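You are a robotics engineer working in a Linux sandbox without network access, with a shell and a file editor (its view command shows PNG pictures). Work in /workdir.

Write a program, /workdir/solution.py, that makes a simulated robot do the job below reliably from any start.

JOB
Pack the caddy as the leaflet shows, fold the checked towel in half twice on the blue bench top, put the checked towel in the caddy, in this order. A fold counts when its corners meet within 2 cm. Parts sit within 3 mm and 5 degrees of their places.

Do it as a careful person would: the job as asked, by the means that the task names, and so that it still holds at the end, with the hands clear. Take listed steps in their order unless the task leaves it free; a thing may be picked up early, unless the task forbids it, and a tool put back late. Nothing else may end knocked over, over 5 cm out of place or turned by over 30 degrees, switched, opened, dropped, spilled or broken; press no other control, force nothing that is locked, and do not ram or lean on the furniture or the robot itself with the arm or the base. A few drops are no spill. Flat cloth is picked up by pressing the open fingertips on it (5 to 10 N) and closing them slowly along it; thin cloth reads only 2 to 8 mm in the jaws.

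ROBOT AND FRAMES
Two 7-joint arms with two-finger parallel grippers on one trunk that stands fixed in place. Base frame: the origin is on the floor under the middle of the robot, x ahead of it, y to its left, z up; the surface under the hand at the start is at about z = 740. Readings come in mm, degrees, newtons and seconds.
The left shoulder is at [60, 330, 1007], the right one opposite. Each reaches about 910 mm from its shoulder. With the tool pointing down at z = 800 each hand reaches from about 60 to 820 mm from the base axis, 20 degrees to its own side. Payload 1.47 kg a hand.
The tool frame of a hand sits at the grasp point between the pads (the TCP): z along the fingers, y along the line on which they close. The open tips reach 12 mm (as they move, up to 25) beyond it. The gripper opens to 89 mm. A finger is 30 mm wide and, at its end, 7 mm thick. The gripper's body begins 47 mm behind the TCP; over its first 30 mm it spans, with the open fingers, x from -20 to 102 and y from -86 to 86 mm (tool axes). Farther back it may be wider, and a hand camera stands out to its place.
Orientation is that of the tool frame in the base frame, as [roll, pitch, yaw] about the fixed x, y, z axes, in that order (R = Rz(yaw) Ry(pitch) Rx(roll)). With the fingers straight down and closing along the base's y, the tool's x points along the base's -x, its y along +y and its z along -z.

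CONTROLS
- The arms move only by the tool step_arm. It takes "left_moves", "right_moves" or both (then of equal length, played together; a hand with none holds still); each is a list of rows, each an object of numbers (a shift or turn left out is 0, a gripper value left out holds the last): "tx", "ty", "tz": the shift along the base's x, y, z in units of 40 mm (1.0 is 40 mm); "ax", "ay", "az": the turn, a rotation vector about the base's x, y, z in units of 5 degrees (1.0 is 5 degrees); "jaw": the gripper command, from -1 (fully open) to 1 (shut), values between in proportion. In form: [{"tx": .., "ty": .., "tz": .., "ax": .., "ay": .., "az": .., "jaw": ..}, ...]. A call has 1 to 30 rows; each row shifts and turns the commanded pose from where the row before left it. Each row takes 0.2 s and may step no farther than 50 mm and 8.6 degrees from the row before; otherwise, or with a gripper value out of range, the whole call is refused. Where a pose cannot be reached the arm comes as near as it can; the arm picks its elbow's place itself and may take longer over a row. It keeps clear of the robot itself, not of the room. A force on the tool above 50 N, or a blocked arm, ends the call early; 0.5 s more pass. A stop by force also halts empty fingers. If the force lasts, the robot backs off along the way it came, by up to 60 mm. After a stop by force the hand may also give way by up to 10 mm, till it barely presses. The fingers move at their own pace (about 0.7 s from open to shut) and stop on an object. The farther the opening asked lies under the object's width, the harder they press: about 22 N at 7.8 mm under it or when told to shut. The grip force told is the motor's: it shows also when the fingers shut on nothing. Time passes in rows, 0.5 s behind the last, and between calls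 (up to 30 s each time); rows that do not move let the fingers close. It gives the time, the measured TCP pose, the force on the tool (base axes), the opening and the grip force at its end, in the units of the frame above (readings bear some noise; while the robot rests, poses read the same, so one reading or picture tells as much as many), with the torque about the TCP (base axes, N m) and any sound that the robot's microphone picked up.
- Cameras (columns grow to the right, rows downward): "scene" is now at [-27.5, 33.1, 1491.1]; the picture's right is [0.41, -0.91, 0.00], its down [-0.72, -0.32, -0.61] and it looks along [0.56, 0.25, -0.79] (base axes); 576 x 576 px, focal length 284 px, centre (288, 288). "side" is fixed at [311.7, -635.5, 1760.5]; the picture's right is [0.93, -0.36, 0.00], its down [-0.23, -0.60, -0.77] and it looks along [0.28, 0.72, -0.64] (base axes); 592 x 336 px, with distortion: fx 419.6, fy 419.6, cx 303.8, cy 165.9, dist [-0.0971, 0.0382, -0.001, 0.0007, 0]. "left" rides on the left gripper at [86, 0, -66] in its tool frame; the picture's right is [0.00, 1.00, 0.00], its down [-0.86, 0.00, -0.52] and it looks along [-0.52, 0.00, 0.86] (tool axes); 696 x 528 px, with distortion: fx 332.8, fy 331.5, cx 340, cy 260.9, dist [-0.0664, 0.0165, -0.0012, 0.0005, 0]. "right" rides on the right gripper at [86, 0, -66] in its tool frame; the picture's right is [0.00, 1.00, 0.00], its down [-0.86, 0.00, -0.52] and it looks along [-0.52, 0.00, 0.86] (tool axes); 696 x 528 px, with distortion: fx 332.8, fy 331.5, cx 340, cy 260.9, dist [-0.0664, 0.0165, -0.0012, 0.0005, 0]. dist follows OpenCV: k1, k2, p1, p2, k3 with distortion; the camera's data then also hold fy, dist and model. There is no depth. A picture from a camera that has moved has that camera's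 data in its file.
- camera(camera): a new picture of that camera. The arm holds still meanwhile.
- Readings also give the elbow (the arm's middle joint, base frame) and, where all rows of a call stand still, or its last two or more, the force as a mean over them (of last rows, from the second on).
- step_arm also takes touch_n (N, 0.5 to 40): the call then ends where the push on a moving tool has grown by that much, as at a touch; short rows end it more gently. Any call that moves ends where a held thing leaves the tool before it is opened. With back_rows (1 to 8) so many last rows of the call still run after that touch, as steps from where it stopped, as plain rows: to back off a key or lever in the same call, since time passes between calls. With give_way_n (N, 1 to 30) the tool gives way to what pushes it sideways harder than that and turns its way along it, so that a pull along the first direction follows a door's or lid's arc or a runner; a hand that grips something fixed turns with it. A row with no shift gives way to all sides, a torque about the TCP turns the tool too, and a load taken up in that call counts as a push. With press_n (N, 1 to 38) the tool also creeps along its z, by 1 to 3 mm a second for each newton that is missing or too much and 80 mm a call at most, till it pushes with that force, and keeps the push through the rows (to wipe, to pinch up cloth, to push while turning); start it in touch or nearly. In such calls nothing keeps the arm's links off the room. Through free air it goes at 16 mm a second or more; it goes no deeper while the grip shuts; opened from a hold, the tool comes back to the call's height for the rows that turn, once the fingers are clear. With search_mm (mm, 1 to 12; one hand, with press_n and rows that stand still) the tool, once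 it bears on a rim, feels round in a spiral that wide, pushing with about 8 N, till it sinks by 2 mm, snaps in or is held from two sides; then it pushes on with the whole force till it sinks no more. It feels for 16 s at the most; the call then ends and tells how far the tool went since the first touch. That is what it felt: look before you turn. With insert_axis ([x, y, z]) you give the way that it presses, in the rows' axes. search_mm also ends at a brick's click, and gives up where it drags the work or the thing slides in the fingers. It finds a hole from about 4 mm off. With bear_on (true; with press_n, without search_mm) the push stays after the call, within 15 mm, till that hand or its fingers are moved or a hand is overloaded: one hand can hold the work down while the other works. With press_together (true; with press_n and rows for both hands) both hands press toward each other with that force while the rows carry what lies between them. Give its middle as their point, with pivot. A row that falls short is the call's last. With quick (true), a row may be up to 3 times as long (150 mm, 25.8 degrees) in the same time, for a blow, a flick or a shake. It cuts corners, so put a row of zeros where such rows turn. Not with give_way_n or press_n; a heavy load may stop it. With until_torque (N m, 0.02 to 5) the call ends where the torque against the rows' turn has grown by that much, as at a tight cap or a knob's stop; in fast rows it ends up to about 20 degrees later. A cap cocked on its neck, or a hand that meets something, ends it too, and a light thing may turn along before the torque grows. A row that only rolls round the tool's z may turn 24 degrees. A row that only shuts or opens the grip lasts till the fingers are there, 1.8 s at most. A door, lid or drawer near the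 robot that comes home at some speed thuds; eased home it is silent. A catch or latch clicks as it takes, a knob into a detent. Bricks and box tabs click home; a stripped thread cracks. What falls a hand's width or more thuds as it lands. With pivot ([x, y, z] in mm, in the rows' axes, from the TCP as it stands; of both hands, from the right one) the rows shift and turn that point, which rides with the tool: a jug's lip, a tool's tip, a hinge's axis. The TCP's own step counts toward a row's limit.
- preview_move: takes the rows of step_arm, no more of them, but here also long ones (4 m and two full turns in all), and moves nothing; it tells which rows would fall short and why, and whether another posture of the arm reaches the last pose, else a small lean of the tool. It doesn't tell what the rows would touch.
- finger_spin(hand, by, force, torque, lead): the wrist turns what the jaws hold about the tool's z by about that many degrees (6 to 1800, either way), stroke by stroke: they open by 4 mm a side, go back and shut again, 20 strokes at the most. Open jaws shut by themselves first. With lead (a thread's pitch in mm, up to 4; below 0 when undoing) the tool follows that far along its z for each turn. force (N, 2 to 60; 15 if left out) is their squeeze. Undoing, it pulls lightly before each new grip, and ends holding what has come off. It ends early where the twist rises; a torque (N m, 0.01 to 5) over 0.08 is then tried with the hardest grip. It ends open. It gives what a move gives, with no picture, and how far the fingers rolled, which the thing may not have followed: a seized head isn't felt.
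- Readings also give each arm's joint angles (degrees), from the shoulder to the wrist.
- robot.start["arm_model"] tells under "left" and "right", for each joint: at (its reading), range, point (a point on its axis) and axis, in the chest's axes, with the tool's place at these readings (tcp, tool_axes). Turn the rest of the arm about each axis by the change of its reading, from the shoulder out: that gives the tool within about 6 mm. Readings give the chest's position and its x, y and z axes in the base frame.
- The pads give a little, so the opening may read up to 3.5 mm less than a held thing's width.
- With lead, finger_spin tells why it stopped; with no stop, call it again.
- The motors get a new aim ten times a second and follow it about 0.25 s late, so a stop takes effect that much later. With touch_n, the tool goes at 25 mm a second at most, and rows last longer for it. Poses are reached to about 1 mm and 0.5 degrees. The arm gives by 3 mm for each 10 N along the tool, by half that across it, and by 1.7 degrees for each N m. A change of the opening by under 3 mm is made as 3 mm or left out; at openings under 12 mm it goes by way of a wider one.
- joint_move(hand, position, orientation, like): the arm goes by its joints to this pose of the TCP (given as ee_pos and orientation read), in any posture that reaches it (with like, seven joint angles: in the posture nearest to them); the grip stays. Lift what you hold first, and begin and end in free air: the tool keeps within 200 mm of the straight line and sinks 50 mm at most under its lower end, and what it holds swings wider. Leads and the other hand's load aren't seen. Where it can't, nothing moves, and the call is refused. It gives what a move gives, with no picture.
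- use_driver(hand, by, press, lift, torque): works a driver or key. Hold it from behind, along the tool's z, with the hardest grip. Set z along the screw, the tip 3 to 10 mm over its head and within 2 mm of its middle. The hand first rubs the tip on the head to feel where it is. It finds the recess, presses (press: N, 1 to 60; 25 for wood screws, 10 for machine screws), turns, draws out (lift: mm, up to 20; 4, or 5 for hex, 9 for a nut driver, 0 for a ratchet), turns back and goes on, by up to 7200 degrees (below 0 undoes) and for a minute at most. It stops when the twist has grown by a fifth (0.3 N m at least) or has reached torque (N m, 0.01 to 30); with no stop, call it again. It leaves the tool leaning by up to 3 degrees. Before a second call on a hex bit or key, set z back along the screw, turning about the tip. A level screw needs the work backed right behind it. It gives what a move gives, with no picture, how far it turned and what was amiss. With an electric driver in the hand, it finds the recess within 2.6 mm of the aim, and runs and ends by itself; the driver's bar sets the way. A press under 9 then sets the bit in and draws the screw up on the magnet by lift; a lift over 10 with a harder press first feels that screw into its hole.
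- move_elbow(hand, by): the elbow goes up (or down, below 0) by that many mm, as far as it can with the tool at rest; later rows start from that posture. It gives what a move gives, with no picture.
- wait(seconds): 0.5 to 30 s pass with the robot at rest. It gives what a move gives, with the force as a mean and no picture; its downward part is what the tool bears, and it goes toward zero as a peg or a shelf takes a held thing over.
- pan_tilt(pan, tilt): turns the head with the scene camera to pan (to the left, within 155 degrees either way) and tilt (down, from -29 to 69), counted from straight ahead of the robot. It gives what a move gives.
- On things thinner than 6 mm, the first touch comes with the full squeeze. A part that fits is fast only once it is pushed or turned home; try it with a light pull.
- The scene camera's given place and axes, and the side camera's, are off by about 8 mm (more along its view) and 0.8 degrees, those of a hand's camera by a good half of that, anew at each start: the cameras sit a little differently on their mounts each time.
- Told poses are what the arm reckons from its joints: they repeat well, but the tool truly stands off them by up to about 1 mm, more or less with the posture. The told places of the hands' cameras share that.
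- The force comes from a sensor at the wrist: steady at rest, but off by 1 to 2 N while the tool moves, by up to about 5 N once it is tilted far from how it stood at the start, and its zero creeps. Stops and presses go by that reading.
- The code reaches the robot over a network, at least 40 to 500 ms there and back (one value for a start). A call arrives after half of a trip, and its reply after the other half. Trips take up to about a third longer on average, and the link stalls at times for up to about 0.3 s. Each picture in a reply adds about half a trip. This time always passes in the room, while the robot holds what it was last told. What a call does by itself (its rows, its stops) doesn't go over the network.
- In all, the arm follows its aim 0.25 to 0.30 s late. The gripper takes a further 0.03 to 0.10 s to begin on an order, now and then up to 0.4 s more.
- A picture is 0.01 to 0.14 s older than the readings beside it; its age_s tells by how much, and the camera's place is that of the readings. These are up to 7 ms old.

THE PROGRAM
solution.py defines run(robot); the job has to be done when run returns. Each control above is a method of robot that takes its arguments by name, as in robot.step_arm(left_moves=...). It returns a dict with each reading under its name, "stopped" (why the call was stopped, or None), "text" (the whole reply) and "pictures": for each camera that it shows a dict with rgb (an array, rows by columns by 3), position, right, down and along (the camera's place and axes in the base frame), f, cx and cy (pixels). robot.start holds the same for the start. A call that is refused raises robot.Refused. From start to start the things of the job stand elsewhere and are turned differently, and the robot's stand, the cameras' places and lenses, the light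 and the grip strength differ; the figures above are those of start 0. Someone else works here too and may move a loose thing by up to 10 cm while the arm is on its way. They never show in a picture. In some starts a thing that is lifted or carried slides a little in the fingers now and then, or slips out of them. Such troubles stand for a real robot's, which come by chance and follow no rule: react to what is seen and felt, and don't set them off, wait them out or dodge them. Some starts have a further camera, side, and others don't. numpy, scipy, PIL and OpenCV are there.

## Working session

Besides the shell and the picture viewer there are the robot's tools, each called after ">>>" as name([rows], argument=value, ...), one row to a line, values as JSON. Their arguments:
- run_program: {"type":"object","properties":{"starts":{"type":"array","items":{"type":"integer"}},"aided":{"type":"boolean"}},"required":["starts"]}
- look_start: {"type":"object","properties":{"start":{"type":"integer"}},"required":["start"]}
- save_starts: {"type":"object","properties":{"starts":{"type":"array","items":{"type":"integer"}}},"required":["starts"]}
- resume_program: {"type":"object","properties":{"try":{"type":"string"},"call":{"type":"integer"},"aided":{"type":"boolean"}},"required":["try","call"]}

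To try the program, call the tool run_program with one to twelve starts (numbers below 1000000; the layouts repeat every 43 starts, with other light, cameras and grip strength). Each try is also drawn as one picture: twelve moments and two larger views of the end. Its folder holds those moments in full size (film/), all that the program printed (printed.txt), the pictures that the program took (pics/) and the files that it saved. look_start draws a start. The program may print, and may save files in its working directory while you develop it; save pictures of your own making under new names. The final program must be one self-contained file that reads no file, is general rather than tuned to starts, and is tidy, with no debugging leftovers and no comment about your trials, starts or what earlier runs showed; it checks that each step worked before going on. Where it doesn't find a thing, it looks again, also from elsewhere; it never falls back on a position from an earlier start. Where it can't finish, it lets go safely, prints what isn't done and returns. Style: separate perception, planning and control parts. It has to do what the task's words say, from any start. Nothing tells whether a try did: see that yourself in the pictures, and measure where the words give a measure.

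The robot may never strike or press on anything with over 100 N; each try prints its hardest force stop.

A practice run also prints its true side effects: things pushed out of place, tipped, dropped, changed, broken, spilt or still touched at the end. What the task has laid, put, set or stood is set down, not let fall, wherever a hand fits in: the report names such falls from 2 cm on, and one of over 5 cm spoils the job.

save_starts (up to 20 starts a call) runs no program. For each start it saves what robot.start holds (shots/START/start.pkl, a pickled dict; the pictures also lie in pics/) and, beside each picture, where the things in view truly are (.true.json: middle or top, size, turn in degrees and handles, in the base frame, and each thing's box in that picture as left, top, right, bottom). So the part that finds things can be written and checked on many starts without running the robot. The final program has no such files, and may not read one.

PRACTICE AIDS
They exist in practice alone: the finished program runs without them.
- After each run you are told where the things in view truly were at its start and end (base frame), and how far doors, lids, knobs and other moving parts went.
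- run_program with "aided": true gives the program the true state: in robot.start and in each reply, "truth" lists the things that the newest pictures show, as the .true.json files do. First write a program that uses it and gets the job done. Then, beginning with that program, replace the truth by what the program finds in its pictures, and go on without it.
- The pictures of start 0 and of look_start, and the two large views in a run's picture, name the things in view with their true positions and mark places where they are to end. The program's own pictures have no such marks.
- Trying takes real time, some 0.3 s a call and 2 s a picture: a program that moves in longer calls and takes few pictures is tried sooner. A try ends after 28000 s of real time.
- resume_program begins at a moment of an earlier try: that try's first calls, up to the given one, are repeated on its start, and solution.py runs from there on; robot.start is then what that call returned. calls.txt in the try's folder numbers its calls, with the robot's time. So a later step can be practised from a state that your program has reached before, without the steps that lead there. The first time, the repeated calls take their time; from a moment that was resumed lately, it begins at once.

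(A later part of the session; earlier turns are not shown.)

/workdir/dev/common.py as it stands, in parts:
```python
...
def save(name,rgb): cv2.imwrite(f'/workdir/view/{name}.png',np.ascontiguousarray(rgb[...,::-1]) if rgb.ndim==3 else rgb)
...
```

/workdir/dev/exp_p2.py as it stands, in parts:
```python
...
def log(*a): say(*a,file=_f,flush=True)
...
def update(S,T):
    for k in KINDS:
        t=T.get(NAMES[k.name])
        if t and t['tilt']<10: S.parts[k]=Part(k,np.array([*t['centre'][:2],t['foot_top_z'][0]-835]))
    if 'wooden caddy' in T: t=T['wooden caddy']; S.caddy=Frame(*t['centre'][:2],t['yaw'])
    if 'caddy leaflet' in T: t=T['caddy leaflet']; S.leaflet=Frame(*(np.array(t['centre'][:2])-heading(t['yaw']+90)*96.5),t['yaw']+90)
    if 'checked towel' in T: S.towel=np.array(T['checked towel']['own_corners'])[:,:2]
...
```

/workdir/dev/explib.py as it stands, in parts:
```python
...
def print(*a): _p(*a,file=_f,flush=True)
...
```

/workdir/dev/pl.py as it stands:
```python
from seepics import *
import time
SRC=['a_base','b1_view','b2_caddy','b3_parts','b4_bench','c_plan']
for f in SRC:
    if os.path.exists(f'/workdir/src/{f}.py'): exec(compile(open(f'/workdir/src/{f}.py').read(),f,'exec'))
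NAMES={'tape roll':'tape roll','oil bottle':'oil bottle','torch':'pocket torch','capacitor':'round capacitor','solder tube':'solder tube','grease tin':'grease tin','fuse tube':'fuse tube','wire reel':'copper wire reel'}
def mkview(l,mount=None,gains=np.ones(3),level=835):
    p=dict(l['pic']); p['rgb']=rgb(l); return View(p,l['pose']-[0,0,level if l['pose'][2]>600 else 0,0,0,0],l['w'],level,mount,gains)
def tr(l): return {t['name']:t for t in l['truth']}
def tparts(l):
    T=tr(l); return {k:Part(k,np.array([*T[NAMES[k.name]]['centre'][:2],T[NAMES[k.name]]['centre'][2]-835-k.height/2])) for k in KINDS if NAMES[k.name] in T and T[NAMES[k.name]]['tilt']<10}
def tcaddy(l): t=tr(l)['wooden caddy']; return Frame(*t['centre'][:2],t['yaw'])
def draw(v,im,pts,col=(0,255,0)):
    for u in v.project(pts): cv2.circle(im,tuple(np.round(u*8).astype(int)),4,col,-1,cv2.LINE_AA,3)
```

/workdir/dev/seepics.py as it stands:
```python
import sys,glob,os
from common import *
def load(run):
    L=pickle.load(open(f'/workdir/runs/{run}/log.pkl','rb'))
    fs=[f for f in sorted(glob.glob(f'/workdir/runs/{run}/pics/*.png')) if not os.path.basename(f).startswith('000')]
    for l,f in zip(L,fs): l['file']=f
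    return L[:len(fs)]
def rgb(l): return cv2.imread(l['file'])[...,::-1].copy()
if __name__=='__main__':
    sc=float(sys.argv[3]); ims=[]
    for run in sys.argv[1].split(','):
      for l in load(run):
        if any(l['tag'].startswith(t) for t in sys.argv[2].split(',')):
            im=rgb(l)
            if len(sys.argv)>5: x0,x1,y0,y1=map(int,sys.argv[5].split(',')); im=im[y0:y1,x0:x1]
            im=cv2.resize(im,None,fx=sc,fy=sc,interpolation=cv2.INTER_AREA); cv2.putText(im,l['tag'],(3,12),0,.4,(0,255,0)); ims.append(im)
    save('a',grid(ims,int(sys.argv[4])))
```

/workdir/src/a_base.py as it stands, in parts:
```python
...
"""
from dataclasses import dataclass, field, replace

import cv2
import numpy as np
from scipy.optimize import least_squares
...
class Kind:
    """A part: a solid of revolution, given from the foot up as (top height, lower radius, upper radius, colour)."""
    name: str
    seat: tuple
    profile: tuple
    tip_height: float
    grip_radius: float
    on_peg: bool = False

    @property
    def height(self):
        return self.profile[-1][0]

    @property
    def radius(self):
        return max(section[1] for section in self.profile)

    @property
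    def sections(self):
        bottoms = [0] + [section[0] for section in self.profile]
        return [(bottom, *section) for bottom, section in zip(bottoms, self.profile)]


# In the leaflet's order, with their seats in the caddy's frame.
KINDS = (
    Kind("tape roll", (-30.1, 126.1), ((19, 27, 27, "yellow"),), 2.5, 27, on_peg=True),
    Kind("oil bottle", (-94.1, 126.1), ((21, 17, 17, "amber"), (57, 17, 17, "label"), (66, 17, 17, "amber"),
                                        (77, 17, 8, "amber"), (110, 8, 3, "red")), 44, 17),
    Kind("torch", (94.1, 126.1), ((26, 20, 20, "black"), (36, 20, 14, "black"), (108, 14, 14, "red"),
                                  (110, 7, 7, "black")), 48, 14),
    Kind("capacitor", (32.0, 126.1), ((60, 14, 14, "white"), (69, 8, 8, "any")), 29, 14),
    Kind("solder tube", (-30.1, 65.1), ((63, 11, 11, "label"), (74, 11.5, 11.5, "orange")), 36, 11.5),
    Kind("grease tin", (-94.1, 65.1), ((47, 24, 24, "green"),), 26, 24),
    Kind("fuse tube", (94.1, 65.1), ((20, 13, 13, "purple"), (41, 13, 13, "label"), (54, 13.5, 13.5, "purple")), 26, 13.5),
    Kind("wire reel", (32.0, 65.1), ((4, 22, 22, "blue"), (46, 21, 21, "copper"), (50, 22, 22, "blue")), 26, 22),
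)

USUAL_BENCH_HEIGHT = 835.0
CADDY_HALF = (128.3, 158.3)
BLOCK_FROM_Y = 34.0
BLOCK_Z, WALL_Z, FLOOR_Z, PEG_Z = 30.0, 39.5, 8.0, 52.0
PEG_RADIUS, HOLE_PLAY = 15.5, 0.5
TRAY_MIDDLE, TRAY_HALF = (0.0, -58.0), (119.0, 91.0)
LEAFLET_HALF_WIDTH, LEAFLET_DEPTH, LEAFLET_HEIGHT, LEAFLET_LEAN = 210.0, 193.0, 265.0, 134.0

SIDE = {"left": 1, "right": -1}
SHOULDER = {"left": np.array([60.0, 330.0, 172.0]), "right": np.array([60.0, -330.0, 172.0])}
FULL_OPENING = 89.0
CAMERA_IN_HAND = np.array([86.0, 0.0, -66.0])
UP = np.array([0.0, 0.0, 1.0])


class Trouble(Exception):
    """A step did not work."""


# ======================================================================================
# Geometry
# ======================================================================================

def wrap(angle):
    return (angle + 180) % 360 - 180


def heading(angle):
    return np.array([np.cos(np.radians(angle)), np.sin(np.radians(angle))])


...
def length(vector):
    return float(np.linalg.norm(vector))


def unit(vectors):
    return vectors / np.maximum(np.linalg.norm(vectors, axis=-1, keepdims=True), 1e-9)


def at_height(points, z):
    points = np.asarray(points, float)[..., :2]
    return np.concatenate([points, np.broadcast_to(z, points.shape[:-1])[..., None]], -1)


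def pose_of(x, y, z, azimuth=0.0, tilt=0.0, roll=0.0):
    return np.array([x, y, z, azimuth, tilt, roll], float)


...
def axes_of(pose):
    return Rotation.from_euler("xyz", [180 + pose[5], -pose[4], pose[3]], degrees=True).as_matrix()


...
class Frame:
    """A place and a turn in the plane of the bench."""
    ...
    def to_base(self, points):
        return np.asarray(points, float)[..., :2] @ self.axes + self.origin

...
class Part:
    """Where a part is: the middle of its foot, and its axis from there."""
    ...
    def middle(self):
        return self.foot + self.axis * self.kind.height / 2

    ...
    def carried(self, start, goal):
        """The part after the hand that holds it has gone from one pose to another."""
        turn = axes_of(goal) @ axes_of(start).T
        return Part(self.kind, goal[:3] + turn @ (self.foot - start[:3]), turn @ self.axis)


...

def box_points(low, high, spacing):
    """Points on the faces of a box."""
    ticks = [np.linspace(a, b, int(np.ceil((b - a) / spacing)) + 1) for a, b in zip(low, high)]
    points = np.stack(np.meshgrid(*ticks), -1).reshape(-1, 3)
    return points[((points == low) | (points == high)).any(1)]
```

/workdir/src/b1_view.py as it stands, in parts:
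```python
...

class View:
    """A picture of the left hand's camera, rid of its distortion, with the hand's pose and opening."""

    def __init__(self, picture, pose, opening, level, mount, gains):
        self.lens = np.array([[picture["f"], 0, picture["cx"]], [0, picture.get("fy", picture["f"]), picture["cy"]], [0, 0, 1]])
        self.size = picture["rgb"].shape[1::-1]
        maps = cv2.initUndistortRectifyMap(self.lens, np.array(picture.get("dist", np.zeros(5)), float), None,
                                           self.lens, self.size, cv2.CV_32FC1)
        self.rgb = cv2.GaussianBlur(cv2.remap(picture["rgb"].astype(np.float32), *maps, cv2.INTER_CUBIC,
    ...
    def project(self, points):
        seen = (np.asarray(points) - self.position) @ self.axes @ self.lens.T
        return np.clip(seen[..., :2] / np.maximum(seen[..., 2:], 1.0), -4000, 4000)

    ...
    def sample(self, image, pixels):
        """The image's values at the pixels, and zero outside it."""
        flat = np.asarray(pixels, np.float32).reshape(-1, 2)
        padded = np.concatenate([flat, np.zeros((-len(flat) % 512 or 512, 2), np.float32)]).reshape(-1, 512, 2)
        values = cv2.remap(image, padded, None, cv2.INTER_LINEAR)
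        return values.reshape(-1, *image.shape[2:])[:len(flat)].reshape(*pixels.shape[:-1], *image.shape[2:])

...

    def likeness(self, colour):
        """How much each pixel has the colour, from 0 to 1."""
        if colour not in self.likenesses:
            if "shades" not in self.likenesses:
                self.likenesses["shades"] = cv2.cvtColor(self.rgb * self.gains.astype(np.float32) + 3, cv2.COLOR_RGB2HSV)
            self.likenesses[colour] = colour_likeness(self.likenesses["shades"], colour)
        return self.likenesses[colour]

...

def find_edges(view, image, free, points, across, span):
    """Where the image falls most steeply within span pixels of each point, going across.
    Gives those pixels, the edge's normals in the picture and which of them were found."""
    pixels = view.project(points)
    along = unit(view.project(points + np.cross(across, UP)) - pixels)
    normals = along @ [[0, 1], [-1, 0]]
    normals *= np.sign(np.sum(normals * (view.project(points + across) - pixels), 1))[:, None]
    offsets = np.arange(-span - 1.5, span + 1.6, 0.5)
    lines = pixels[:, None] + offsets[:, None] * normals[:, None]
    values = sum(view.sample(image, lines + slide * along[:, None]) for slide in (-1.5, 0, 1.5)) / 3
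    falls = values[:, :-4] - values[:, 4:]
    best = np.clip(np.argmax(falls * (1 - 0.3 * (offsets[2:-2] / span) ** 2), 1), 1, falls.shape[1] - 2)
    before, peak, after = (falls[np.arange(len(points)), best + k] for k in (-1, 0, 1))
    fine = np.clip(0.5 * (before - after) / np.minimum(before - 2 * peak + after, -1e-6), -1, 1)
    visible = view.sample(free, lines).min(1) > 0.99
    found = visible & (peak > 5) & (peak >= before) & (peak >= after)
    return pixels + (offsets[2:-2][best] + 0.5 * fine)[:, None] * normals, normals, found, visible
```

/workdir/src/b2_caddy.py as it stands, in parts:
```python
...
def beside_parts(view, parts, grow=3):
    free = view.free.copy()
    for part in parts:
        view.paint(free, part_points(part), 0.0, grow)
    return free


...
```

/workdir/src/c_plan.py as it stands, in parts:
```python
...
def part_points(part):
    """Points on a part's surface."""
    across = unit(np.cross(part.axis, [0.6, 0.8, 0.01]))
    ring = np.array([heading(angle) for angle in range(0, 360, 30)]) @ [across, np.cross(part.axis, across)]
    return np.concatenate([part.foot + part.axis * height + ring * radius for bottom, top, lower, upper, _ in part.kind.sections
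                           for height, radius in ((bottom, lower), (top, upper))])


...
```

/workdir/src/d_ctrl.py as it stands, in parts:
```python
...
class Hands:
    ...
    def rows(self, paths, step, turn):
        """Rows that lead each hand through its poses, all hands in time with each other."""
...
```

View /workdir/view/a.png

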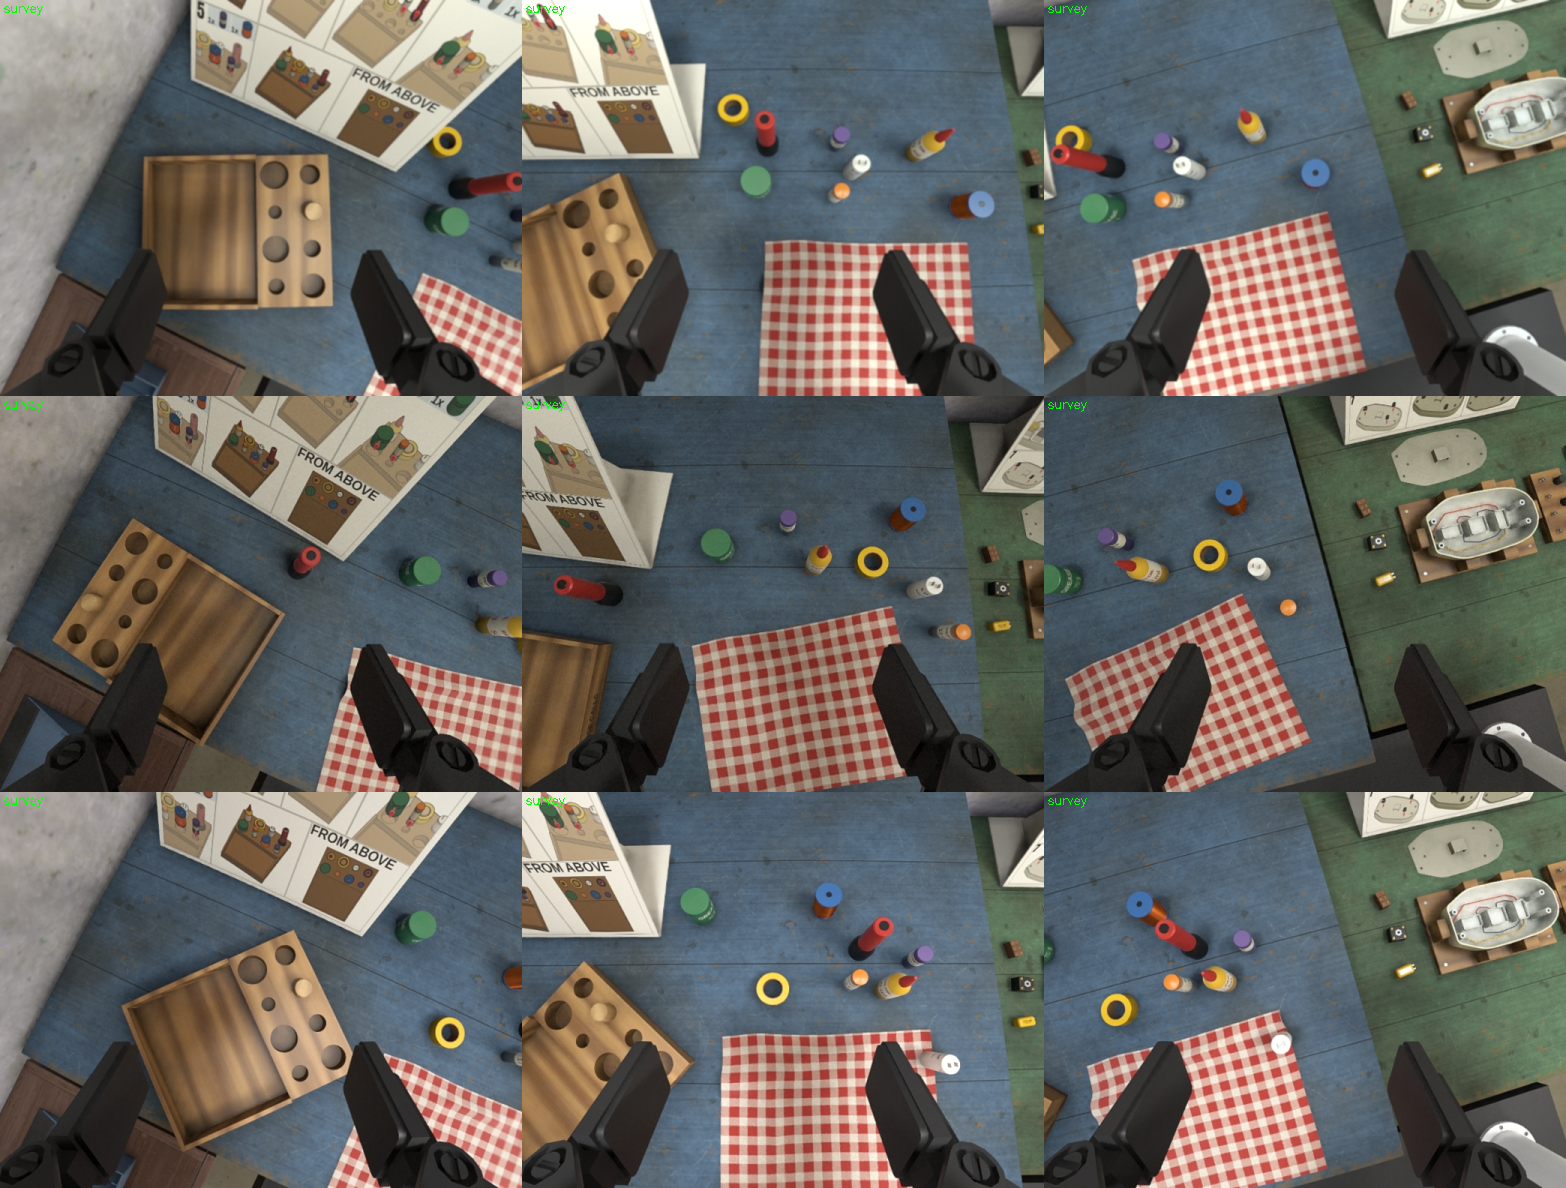

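```bash
cd /workdir; python - <<'EOF'
import re
s=open('src/a_base.py').read()
s=s.replace("from dataclasses import dataclass, field, replace\n","from dataclasses import dataclass, field, replace\nfrom functools import lru_cache\nfrom itertools import product\n")
s=s.replace('''    grip_radius: float
    on_peg: bool = False
''','''    grip_radius: float
    mark: tuple
    on_peg: bool = False
''')
s=s.replace('''"""A part: a solid of revolution, given from the foot up as (top height, lower radius, upper radius, colour)."""''',
'''"""A part. Its profile lists, from the foot up, (top height, lower radius, upper radius, colour).
    Its mark is the colour to look for and the height at which it shows."""''')
a=s.index('KINDS = ('); b=s.index('USUAL_BENCH_HEIGHT')
s=s[:a]+'''KINDS = (
    Kind("tape roll", (-30.1, 126.1), ((19, 27, 27, "yellow"),), 2.5, 27, ("yellow", 19), on_peg=True),
    Kind("oil bottle", (-94.1, 126.1), ((21, 17, 17, "amber"), (57, 17, 17, "label"), (66, 17, 17, "amber"),
                                        (77, 17, 8, "amber"), (110, 8, 3, "red")), 44, 17, ("amber", 66)),
    Kind("torch", (94.1, 126.1), ((26, 20, 20, "black"), (36, 20, 14, "black"), (108, 14, 14, "red"),
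                                  (110, 7, 7, "black")), 48, 14, ("red", 85)),
    Kind("capacitor", (32.0, 126.1), ((60, 14, 14, "white"), (69, 8, 8, None)), 29, 14, ("white", 50)),
    Kind("solder tube", (-30.1, 65.1), ((63, 11, 11, "label"), (74, 11.5, 11.5, "orange")), 36, 11.5, ("orange", 70)),
    Kind("grease tin", (-94.1, 65.1), ((47, 24, 24, "green"),), 26, 24, ("green", 42)),
    Kind("fuse tube", (94.1, 65.1), ((20, 13, 13, "purple"), (41, 13, 13, "label"), (54, 13.5, 13.5, "purple")),
         26, 13.5, ("purple", 50)),
    Kind("wire reel", (32.0, 65.1), ((4, 22, 22, "blue"), (46, 21, 21, "copper"), (50, 22, 22, "blue")),
         26, 22, ("copper", 25)),
)

# Each colour is one or more ranges of hue, saturation and value, once the bench has been given BENCH_RGB.
BENCH_RGB = np.array([74.0, 92.0, 108.0])
COLOURS = {
    "bench": [(198, 216, 0.16, 0.42, 45, 170)],
    "wood": [(24, 37, 0.28, 0.6, 45, 215)],
    "cloth": [(-12, 15, 0.2, 0.75, 75, 400), (-180, 180, 0, 0.22, 165, 400)],
    "white": [(-180, 180, 0, 0.14, 70, 400)],
    "label": [(-180, 180, 0, 0.2, 45, 400)],
    "black": [(-180, 180, 0, 1, 0, 50)],
    "red": [(-8, 9, 0.5, 0.9, 45, 400)],
    "copper": [(14, 26, 0.63, 1, 35, 400)],
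    "orange": [(21, 33, 0.6, 0.85, 100, 400), (21, 58, 0.28, 0.7, 230, 400)],
    "amber": [(38, 55, 0.42, 0.85, 45, 400)],
    "yellow": [(42, 53, 0.55, 0.95, 60, 400), (42, 62, 0.3, 0.95, 230, 400)],
    "green": [(128, 160, 0.22, 0.6, 35, 400)],
    "blue": [(209, 224, 0.47, 0.8, 40, 400), (209, 224, 0.25, 0.8, 185, 400)],
    "purple": [(236, 275, 0.18, 0.55, 40, 400)],
}

'''+s[b:]
open('src/a_base.py','w').write(s)

s=open('src/b1_view.py').read()
s=s.replace('''class View:''','''def colour_likeness(shades, colour):
    def within(value, low, high, fade):
        return np.clip(1 - np.maximum(low - value, value - high) / fade, 0, 1)

    hue, saturation, value = cv2.split(shades)
    return np.max([within(wrap(hue - (h0 + h1) / 2), (h0 - h1) / 2, (h1 - h0) / 2, 7) * within(saturation, s0, s1, 0.09)
                   * within(value, v0, v1, 25) for h0, h1, s0, s1, v0, v1 in COLOURS[colour]], 0).astype(np.float32)


def white_balance(views):
    """The gains that give the bench top its known colour."""
    pixels = np.concatenate([view.rgb[::4, ::4][view.free[::4, ::4] > 0] for view in views]) + 1
    blueness = pixels[:, 2] / pixels[:, 0]
    return BENCH_RGB / np.median(pixels[blueness > np.percentile(blueness, 62)], 0)


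class View:''')
a=s.index('    def likeness'); b=s.index('def find_edges')
s=s[:a]+'''    @cached_property
    def shades(self):
        return cv2.cvtColor((self.rgb * self.gains + 3).astype(np.float32), cv2.COLOR_RGB2HSV)

    @cached_property
    def slopes(self):
        """The products xx, xy and yy of the picture's slopes, summed over its colours."""
        levels = np.log(self.rgb * self.gains + 15).astype(np.float32)
        x, y = (cv2.Sobel(levels, -1, *order, scale=1 / 8) for order in ((1, 0), (0, 1)))
        return cv2.GaussianBlur(np.dstack([(x * x).sum(2), (x * y).sum(2), (y * y).sum(2)]), (0, 0), 0.7)

    def likeness(self, colour):
        """How much each pixel has the colour, from 0 to 1."""
        if colour not in self.likenesses:
            self.likenesses[colour] = colour_likeness(self.shades, colour)
        return self.likenesses[colour]


def from_above(views, colour, middle, reach, z, scale):
    """How much a level square round middle has the colour, from -1 to 1, and zero where no picture shows it.
    Rows run along x and columns along y."""
    ticks = np.arange(-(reach // scale), reach // scale + 1) * scale
    points = at_height(np.stack(np.meshgrid(ticks, ticks, indexing="ij"), -1) + middle[:2], z)
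    votes = sum(view.sample(np.dstack([(2 * view.likeness(colour) - 1) * view.free, view.free]), view.project(points))
                for view in views)
    return votes[..., 0] / np.maximum(votes[..., 1], 1)


def find_pattern(views, pattern, middle, reach, z, yaws, scale=3):
    """For each yaw the best place, within reach of middle, for a level pattern of (colour, weight, outline) patches.
    Gives (score up to 1, frame), best first."""
    half = int(max(np.linalg.norm(outline, axis=1).max() for _, _, outline in pattern) // scale) + 1
    plans = {colour: from_above(views, colour, middle, reach + half * scale, z, scale) for colour, _, _ in pattern}
    found = []
    for yaw in yaws:
        scores = 0
        for colour, plan in plans.items():
            kernel = np.zeros((2 * half + 1,) * 2, np.float32)
            for _, weight, outline in (patch for patch in pattern if patch[0] == colour):
                corners = (Frame(0, 0, yaw).to_base(outline) / scale + half)[:, ::-1]
                patch = cv2.fillConvexPoly(np.zeros_like(kernel), np.round(corners * 16).astype(np.int32), 1.0, shift=4)
                kernel += patch * weight / patch.sum()
            scores = scores + cv2.matchTemplate(plan, kernel, cv2.TM_CCORR)
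        place = (np.array(np.unravel_index(np.argmax(scores), scores.shape)) - len(scores) // 2) * scale + middle[:2]
        found.append((scores.max() / sum(abs(weight) for _, weight, _ in pattern), Frame(*place, yaw)))
    return sorted(found, key=lambda item: -item[0])


'''+s[b:]
open('src/b1_view.py','w').write(s)
s=open('src/a_base.py').read()
s=s.replace("import lru_cache","import cached_property, lru_cache")
s=s.replace('''def box_points(''','''def rectangle(x0, x1, y0, y1):
    return np.array([(x0, y0), (x1, y0), (x1, y1), (x0, y1)], float)


def box_points(''')
open('src/a_base.py','w').write(s)
EOF
cat > src/b3_parts.py <<'EOF'
# ======================================================================================
# Perception: the parts
# ======================================================================================

@lru_cache(maxsize=None)
def model_of(kind):
    """A part as seen from its own x side. The skin: points, normals as long as their patches are large, colours.
    The rims: points, the normals of the two faces that meet there, colours. The flanks: radii, heights, colours."""
    skin, rims, flanks = [], [], []
    sections = kind.sections

    def normal(section, radial):
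        return unit(radial * (section[1] - section[0]) + UP * (section[2] - section[3]))

    for index, section in enumerate(sections):
        bottom, top, lower, upper, colour = section
        if colour is None:
            continue
        following = sections[index + 1] if index + 1 < len(sections) else (top, top + 1, 0, 0, None)
        count = int(np.ceil((top - bottom) / 8))
        for share in (np.arange(count) + 0.5) / count:
            radius, height = lower + (upper - lower) * share, bottom + (top - bottom) * share
            flanks += [(side * radius, height, colour) for side in (-1, 1) if top - bottom > 5]
            for radial in at_height([heading(angle) for angle in (-60, -30, 0, 30, 60)], 0):
                skin.append((radial * radius + UP * height, normal(section, radial) * radius * (top - bottom) / count * 0.6, colour))
        for index_round, radial in enumerate(at_height([heading(angle) for angle in range(0, 360, 15)], 0)):
            ends = [(top, upper, following[2], UP)] * (upper - following[2] > 2) + [(0, lower, 0, -UP)] * (index == 0)
            for height, outer, inner, outward_axis in ends:
                rims.append((radial * outer + UP * height, normal(section, radial), outward_axis, colour))
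                if index_round % 2:
                    ring = radial * (0.78 * outer + 0.22 * inner) + UP * height
                    skin.append((ring, outward_axis * (outer ** 2 - inner ** 2) * np.pi / 12, colour))
            if upper - following[2] <= 2 and colour != following[4] and index_round % 2:
                rims.append((radial * upper + UP * top, normal(section, radial), normal(following, radial), colour))
    return [[np.array(column) for column in zip(*rows)] for rows in (skin, rims, flanks)]


def judge_part(view, free, kind, feet, axes, floor):
    """For each placing of a part: how well the picture agrees with it, and what share of it is in sight.
    What lies below floor is hidden."""
    (skin, normals, skin_colours), (rims, first, second, rim_colours), (radii, heights, flank_colours) = model_of(kind)
    side = unit(np.cross(axes, view.position - feet))
    basis = np.stack([np.cross(side, axes), side, axes], 1)
    eye = np.einsum("nij,nj->ni", basis, view.position - feet)[:, None]

    def locate(points):
        placed = feet[:, None] + points @ basis
        pixels = view.project(placed)
        return pixels, view.sample(free, pixels), placed[..., 2] > floor - 1

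    def likeness(pixels, colours):
        values = np.zeros(pixels.shape[:-1])
        for colour in set(colours):
            values[:, colours == colour] = view.sample(view.likeness(colour), pixels[:, colours == colour])
        return values

    def mean(values, weights):
        return np.sum(values * weights, 1) / np.maximum(weights.sum(1), 1e-3)

    pixels, seen, bare = locate(skin)
    facing = np.maximum(np.sum(normals * unit(eye - skin), -1), 0) * bare
    inside = mean(likeness(pixels, skin_colours), facing * seen)
    in_sight = mean(seen, facing)

    grazing = np.clip(np.abs(radii) / np.maximum(eye[..., 0], 1), 0, 1)
    flank_normals = np.stack([grazing, np.sign(radii) * np.sqrt(1 - grazing ** 2), 0 * grazing], -1)
    faces = [np.sum(face * (eye - rims), -1) > 0 for face in (first, second)]
    steepness = np.hypot(eye[..., 0], 0) / np.linalg.norm(eye - UP * heights[:, None], axis=-1) * (grazing < 1)
    count = len(feet)
    points = np.concatenate([np.tile(rims, (count, 1, 1)), flank_normals * np.abs(radii)[:, None] + UP * heights[:, None]], 1)
    tangents = np.concatenate([unit(np.cross(rims, UP)), np.tile(UP, (len(radii), 1))])
    outwards = np.concatenate([np.tile(unit(first + second), (count, 1, 1)), flank_normals], 1)
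    shown = np.concatenate([faces[0] | faces[1], 2 * steepness], 1)
    outline = np.concatenate([faces[0] ^ faces[1], 2 * steepness], 1)
    pixels, seen, bare = locate(points)
    x, y = np.moveaxis(unit(view.project(feet[:, None] + (points + tangents) @ basis) - pixels), -1, 0)
    xx, xy, yy = np.moveaxis(view.sample(view.slopes, pixels), -1, 0)
    across, along = (np.sqrt(np.abs(value)) for value in (xx * y * y - 2 * xy * x * y + yy * x * x, xx * x * x + 2 * xy * x * y + yy * y * y))
    sharpness = np.maximum(across - along, 0)
    edges = mean(sharpness / (sharpness + 0.12), shown * seen * bare)
    pixels, seen, bare = locate(points + 4 * outwards)
    outside = mean(likeness(pixels, np.concatenate([rim_colours, flank_colours])), outline * seen)
    return 0.6 * (inside - outside) + edges, in_sight


def rate_part(sights, kind, feet, axes, floor=-50.0):
    """The agreement of the (view, free pixels) pairs with each placing of a part."""
    judged = np.array([judge_part(view, free, kind, feet, axes, floor) for view, free in sights])
    return np.sum(judged[:, 0] * judged[:, 1], 0) / (judged[:, 1].sum(0) + 0.12)


def climb(rate, start, steps, rounds=(1, 1, 0.5, 0.5, 0.25, 0.25, 0.12)):
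    """Improves values by ever finer grids round them. Gives their rating and the values."""
    grid = np.array(list(product((0, -1, 1, -2, 2), repeat=len(steps)))) * steps
    for share in rounds:
        ratings = rate(start + grid * share)
        start = start + grid[np.argmax(ratings)] * share
    return ratings.max(), start


def sights_of(views, parts, near=None):
    """The views, each with its pixels that are not taken by the parts; given a point, only by those in front of it."""
    return [(view, beside_parts(view, [part for part in parts if near is None
                                       or length(part.middle - view.position) < length(near - view.position)]))
            for view in views]


def placings(kind, values, height):
    """Feet and axes of a part that stands at rows of (x, y), or lies with its mark at rows of (x, y, azimuth)."""
    if values.shape[1] == 2:
        return at_height(values, height), np.tile(UP, (len(values), 1))
    axes = at_height(heading(values[:, 2]).T, 0)
    return at_height(values, height + kind.radius) - axes * kind.mark[1], axes


def refine_part(sights, kind, values, height, floor=-50.0):
    """The rating and the place of a part that rests at this height, from a guess as placings takes it."""
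    rating, values = climb(lambda rows: rate_part(sights, kind, *placings(kind, rows, height), floor),
                           np.array(values, float), (2, 2, 5)[:len(values)])
    feet, axes = placings(kind, values[None], height)
    return rating, Part(kind, feet[0], axes[0])


def search_part(sights, kind, spots, lying):
    """The rating and the place of the part, standing or lying at one of the spots (x, y, height of the ground)."""
    colour, height = kind.mark
    marks = spots + UP * (kind.radius if lying else height)
    if kind.on_peg and not lying:
        marks[:, 0] += 0.8 * kind.radius
    votes = sum(view.sample(np.dstack([cv2.dilate(view.likeness(colour), np.ones((5, 5))) * free, free]), view.project(marks))
                for view, free in sights)
    shares = votes[:, 0] / (votes[:, 1] + 0.2)
    best = np.argsort(-shares)[:300 if lying else 2500]
    spots = spots[best[shares[best] > 0.35]]
    if not len(spots):
        return 0.0, None
    if lying:
        spots = np.array([(x, y, azimuth, z) for x, y, z in spots for azimuth in range(0, 360, 20)])
    ratings = rate_part(sights, kind, *placings(kind, spots[:, :-1], spots[:, -1]))
    results = []
    while len(results) < 4 and ratings.max() > 0:
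        spot = spots[np.argmax(ratings)]
        results.append(refine_part(sights, kind, spot[:-1], spot[-1]))
        ratings[np.linalg.norm(spots - spot, axis=1) < 14] = 0
    return max(results, key=lambda result: result[0], default=(0.0, None))


def refine_held_part(view, part):
    """The rating and the place of a held part, which may have slid and turned between the pads."""
    pose, kind = view.pose, part.kind
    closing = axes_of(pose)[:, 1]
    grip = (pose[:3] - part.foot) @ part.axis
    sideways = np.cross(closing, part.axis)
    sights = [(view, view.free)]

    def place(rows):
        turn = np.radians(rows[:, 2:])
        axes = part.axis * np.cos(turn) + sideways * np.sin(turn)
        return part.foot + part.axis * grip + sideways * rows[:, 1:2] - axes * (grip + rows[:, :1]), axes

    def rate(rows):
        return rate_part(sights, kind, *place(rows)) - np.sqrt(np.abs(rows)) @ (0.008, 0.012, 0.01)

    guesses = np.array(list(product(range(-12, 46, 3), range(-9, 10, 3), range(-18, 19, 6))), float)
    starts = [np.zeros(3), *guesses[np.argsort(-rate(guesses))[:3]]]
    rating, values = max((climb(rate, start, (1.5, 1.5, 2)) for start in starts), key=lambda result: result[0])
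    feet, axes = place(values[None])
    return rating, Part(kind, feet[0], axes[0])
EOF
cat > dev/t_parts.py <<'EOF'
from pl import *
import sys
M=pickle.load(open('mounts.pkl','rb'))
for run in sorted(M):
    if run in('021_start0','021_start5','021_start21'): continue
    L=load(run); ls=[l for l in L if l['tag']=='survey']; g=white_balance([mkview(l) for l in ls])
    vs=[mkview(l,M[run],g) for l in ls]; P={}
    for l in ls: P.update(tparts(l))
    ye=tr(ls[2])['blue bench top']['top'][1]-540
    spots=at_height(np.stack(np.meshgrid(np.arange(300,920,4),np.arange(ye+5,700,4)),-1).reshape(-1,2),0)
    t0=time.time(); out=[]
    for k in KINDS:
        r,p=search_part(sights_of(vs,[]),k,spots,False)
        r2,p2=search_part(sights_of(vs,[P[k]]),k,spots,False)
        out.append('%.2f/%.1f/%.2f'%(r,length(p.foot-P[k].foot) if p else -1,r2))
    print(run,g.round(2),*out,'%.1f'%(time.time()-t0))
EOF
cd dev; python t_parts.py
```

```text
021_start2 [0.96 1.05 1.13] 1.16/2.6/0.31 0.76/3.0/0.33 0.99/1.8/0.34 1.04/3.1/0.59 0.91/4.5/0.34 0.84/2.1/0.20 0.88/5.2/0.27 0.90/1.6/0.31 3.5
021_start30 [0.88 0.93 0.97] 1.22/0.9/0.39 0.89/0.8/0.32 1.08/0.6/0.29 1.18/0.5/0.63 0.93/1.3/0.41 0.97/0.9/0.24 0.99/0.2/0.26 1.00/1.4/0.36 3.2
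021_start8 [0.66 0.66 0.67] 0.77/2.4/0.28 0.85/2.9/0.39 1.08/3.0/0.29 1.09/2.6/0.45 0.73/2.5/0.36 0.95/2.9/0.19 0.95/2.5/0.30 1.04/3.0/0.21 3.8
022_start11 [0.91 0.92 0.95] 1.00/0.9/0.35 0.83/0.6/0.31 1.05/1.1/0.27 1.11/1.1/0.36 0.86/0.8/0.36 0.93/0.6/0.22 0.87/1.0/0.34 0.99/0.5/0.28 3.4
022_start19 [0.95 0.99 0.99] 1.19/0.8/0.34 0.90/0.8/0.33 1.11/1.5/0.30 1.07/0.9/0.39 0.83/0.6/0.38 0.92/1.8/0.24 0.88/0.5/0.25 0.96/2.6/0.21 3.5
022_start25 [1.1  1.13 1.18] 1.23/1.9/0.32 0.86/1.9/0.35 1.00/0.9/0.28 1.16/1.7/0.39 0.95/1.4/0.41 0.96/1.7/0.25 0.92/1.7/0.27 1.01/1.7/0.21 3.2
022_start28 [0.91 0.91 0.91] 1.24/1.9/0.35 0.84/1.4/0.38 1.07/1.0/0.30 1.18/1.2/0.39 0.93/0.4/0.39 0.94/1.2/0.26 0.92/1.1/0.23 1.02/1.0/0.29 3.2
022_start38 [0.89 0.91 0.92] 1.24/0.7/0.33 0.84/0.4/0.32 1.09/0.9/0.29 1.02/1.5/0.62 0.92/1.0/0.32 0.94/0.7/0.23 0.91/0.5/0.28 0.95/0.2/0.30 3.1
022_start4 [1.04 1.07 1.05] 1.22/1.3/0.37 0.89/1.0/0.37 1.09/0.5/0.26 1.18/1.2/0.65 0.90/1.3/0.39 0.92/0.8/0.25 0.97/0.9/0.28 0.97/0.2/0.22 3.3
022_start41 [1.01 1.02 1.04] 1.20/2.3/0.37 0.73/1.8/0.34 1.06/1.6/0.30 1.02/2.0/0.66 0.87/1.5/0.47 0.95/1.6/0.25 0.87/1.4/0.29 0.99/2.0/0.34 3.4
022_start9 [1.12 1.14 1.16] 1.23/0.7/0.30 0.81/1.8/0.33 1.07/0.3/0.36 1.08/1.3/0.40 0.98/0.3/0.40 0.92/0.7/0.24 0.91/0.6/0.30 1.02/1.1/0.42 3.4
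```

```bash
cd /workdir/dev; cat > t_parts2.py <<'EOF'
from pl import *
M=pickle.load(open('mounts.pkl','rb')); ims=[]
def tpart(l,k):
    t=tr(l).get(NAMES[k.name]); return t
for run in ['021_start2','021_start30','021_start8','021_start5']:
    L=load(run); g=white_balance([mkview(l) for l in L[:3]]); print(run)
    for k in KINDS:
        out=[]; ref=None
        for l in L:
            if not l['tag'].endswith(k.name): continue
            tag=l['tag'].split()[0]; v=mkview(l,M[run],g) if tag[:4]!='slip' else None; P=tparts(l); t=tpart(l,k)
            if v is None or t is None: continue
            others=[p for q,p in P.items() if q!=k]; c=np.array(t['centre'])-[0,0,835]; t0=time.time()
            if tag in('hover','gripped') and k in P:
                r,p=refine_part(sights_of([v],others,c),k,P[k].foot[:2]+[3,-2],0); ref=(p,v.pose)
            elif tag=='above':
                r,p=refine_held_part(v,ref[0].carried(ref[1],v.pose))
                im=v.rgb.astype(np.uint8).copy(); draw(v,im,part_points(p)); ims.append(cv2.resize(im[100:,150:550],None,fx=.5,fy=.5,interpolation=cv2.INTER_AREA))
            elif tag=='after':
                r,p=refine_part(sights_of([v],others,c),k,c[:2]+[3,-2],BLOCK_Z if k.on_peg else FLOOR_Z,BLOCK_Z)
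            else: continue
            e=(p.middle-c)@axes_of(pose_of(0,0,0,v.pose[3]))
            out.append('%s %.2f %s'%(tag[:3],r,e.round().astype(int))+(' lean %.0f/%.0f sl %.0f'%(p.lean,t['tilt'],(p.foot-ref[0].carried(ref[1],v.pose).foot)[2]) if tag=='above' else ''))
        print(' ',k.name[:4],*out)
save('a',grid(ims,8))
EOF
python t_parts2.py
```

```text
021_start2
  tape hov 1.12 [-1  1  0] gri 1.05 [0 1 1] abo 0.91 [-2  0  1] lean 0/0 sl -2 aft 0.95 [0 2 0]
  oil  hov 0.69 [-1  2  0] gri 0.86 [-3  0  0] abo 0.80 [-2  0 -2] lean 2/0 sl 2 aft 0.69 [-1  1  0]
  torc hov 0.85 [-1  1  0] gri 0.57 [-1  1  0] abo 0.94 [-1  1 -2] lean 0/0 sl 2 aft 0.80 [-1  1  0]
  capa hov 1.02 [-1  1  0] gri 0.85 [-1  1  0] abo 0.68 [-2  2  0] lean 2/0 sl 0 aft 0.78 [-1  1  0]
  sold hov 0.89 [0 1 0] gri 0.76 [0 1 1] abo 0.78 [-6  2  1] lean 12/1 sl 1 aft 0.77 [0 1 0]
  grea hov 0.78 [0 1 0] gri 0.83 [0 1 1] abo 0.71 [-6  1  2] lean 19/0 sl -2 aft 0.93 [-1  1  0]
  fuse hov 0.83 [-1  0  0] gri 0.99 [-1  2  1]
  wire hov 0.88 [0 1 0] gri 0.90 [0 0 0] abo 0.88 [0 0 0] lean 2/0 sl -1 aft 1.02 [1 1 0]
021_start30
  tape hov 1.15 [1 0 0] gri 1.10 [ 2 -1 -1] abo 0.93 [-1 -1  1] lean 0/0 sl -2 aft 0.88 [-1  0 -1]
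  oil  hov 0.72 [-2  0  0] gri 0.87 [-1 -1  0] abo 0.79 [-1 -1  0] lean 0/0 sl 1 aft 0.63 [-1 -1  0]
  torc hov 0.93 [ 0 -1  0] gri 0.74 [-1  0  0] abo 0.83 [-1  0 -1] lean 0/0 sl 0 aft 0.95 [ 0 -1  0]
  capa hov 1.05 [1 0 0] gri 0.87 [1 0 0] abo 0.53 [0 0 1] lean 0/0 sl -2 aft 0.80 [ 0 -2 -1]
  sold hov 0.78 [1 0 0] gri 0.64 [-1  0  1] abo 0.47 [ 2 -1  4] lean 2/0 sl -28
  grea hov 0.83 [ 0 -1 -1] gri 0.84 [ 1 -1 -1] abo 0.56 [0 0 1] lean 2/0 sl -1 aft 0.89 [0 0 0]
  fuse hov 0.87 [0 0 0] gri 0.76 [0 0 0] abo 0.57 [-4  1  4] lean 1/0 sl -4 aft 0.75 [0 0 0]
  wire hov 0.91 [0 0 0] gri 0.95 [1 0 0] abo 0.95 [-5  0  5] lean 9/0 sl -5 aft 1.13 [ 1 -1  0]
021_start8
  tape hov 0.95 [ 1 -2 -1] gri 0.88 [ 1 -2  0] abo 0.92 [ 0 -1  1] lean 1/1 sl -2 aft 1.01 [ 0 -3 -1]
  oil  hov 0.73 [ 1 -3  0] gri 0.75 [ 0 -2  0] abo 0.80 [-2 -3  5] lean 1/0 sl -5 aft 0.65 [ 1 -3  0]
  torc hov 0.85 [ 1 -2  0] gri 0.48 [ 1 -2  0] abo 0.91 [-2 -2  0] lean 3/0 sl 0 aft 0.98 [ 1 -3  0]
  capa hov 1.01 [ 1 -3 -1] gri 0.91 [ 1 -3 -1] abo 0.86 [ 0 -3  0] lean 1/1 sl -1 aft 0.97 [ 1 -3 -1]
  sold hov 0.85 [ 1 -2  0] gri 0.64 [ 4 -3  1] abo 0.43 [ 1 -3  0] lean 2/0 sl 0 aft 0.72 [ 2 -3  0]
  grea hov 0.99 [ 1 -3 -1] gri 0.97 [ 0 -3 -1]
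  fuse hov 0.77 [-1 -2  1] gri 0.67 [ 0 -2  0] abo 0.26 [-273 -181   26] lean 0/0 sl -47 aft 0.00 [ 4  0 -8]
  wire hov 0.96 [ 2 -3  0] gri 0.96 [ 1 -3  0] abo 0.86 [ 0 -3  1] lean 1/1 sl -1 aft 1.07 [ 1 -2  0]
021_start5
  tape hov 0.58 [10 13  0] gri 0.44 [ 8 13  1] abo 0.59 [-13  12  28] lean 25/1 sl -28 aft 0.37 [2 5 0]
  oil  hov 0.70 [ 2 16  0] gri 0.24 [1 4 0] abo 0.27 [1 4 2] lean 1/0 sl -1 aft 0.52 [ 3 17  0]
  torc hov 0.18 [-7  5  0] gri 0.17 [ 6 -3  0] abo 0.20 [ 4 -3  1] lean 1/1 sl -0
  capa hov 0.75 [ 1 17  0] gri 0.40 [ 5 13  0] abo 0.47 [-19  14  51] lean 13/1 sl -50 aft 0.47 [ 1 16  0]
  sold hov 0.49 [ 9 16  0] gri 0.36 [ 5 13  1] abo 0.28 [ 10  13 -10] lean 0/0 sl 10 aft 0.23 [6 2 0]
  grea hov 0.60 [ 6 14  0] gri 0.25 [9 3 0] abo 0.35 [-17   3  42] lean 16/0 sl -41 aft 0.63 [ 6 15  0]
  fuse hov 0.45 [-2 17  0] gri 0.35 [6 9 0] abo 0.17 [ 6  9 -1] lean 1/0 sl 0 aft 0.47 [-2 17  0]
  wire hov 0.72 [ 6 15  0] gri 0.30 [9 3 0] abo 0.31 [2 3 1] lean 12/0 sl -1 aft 0.82 [ 6 16  0]
```

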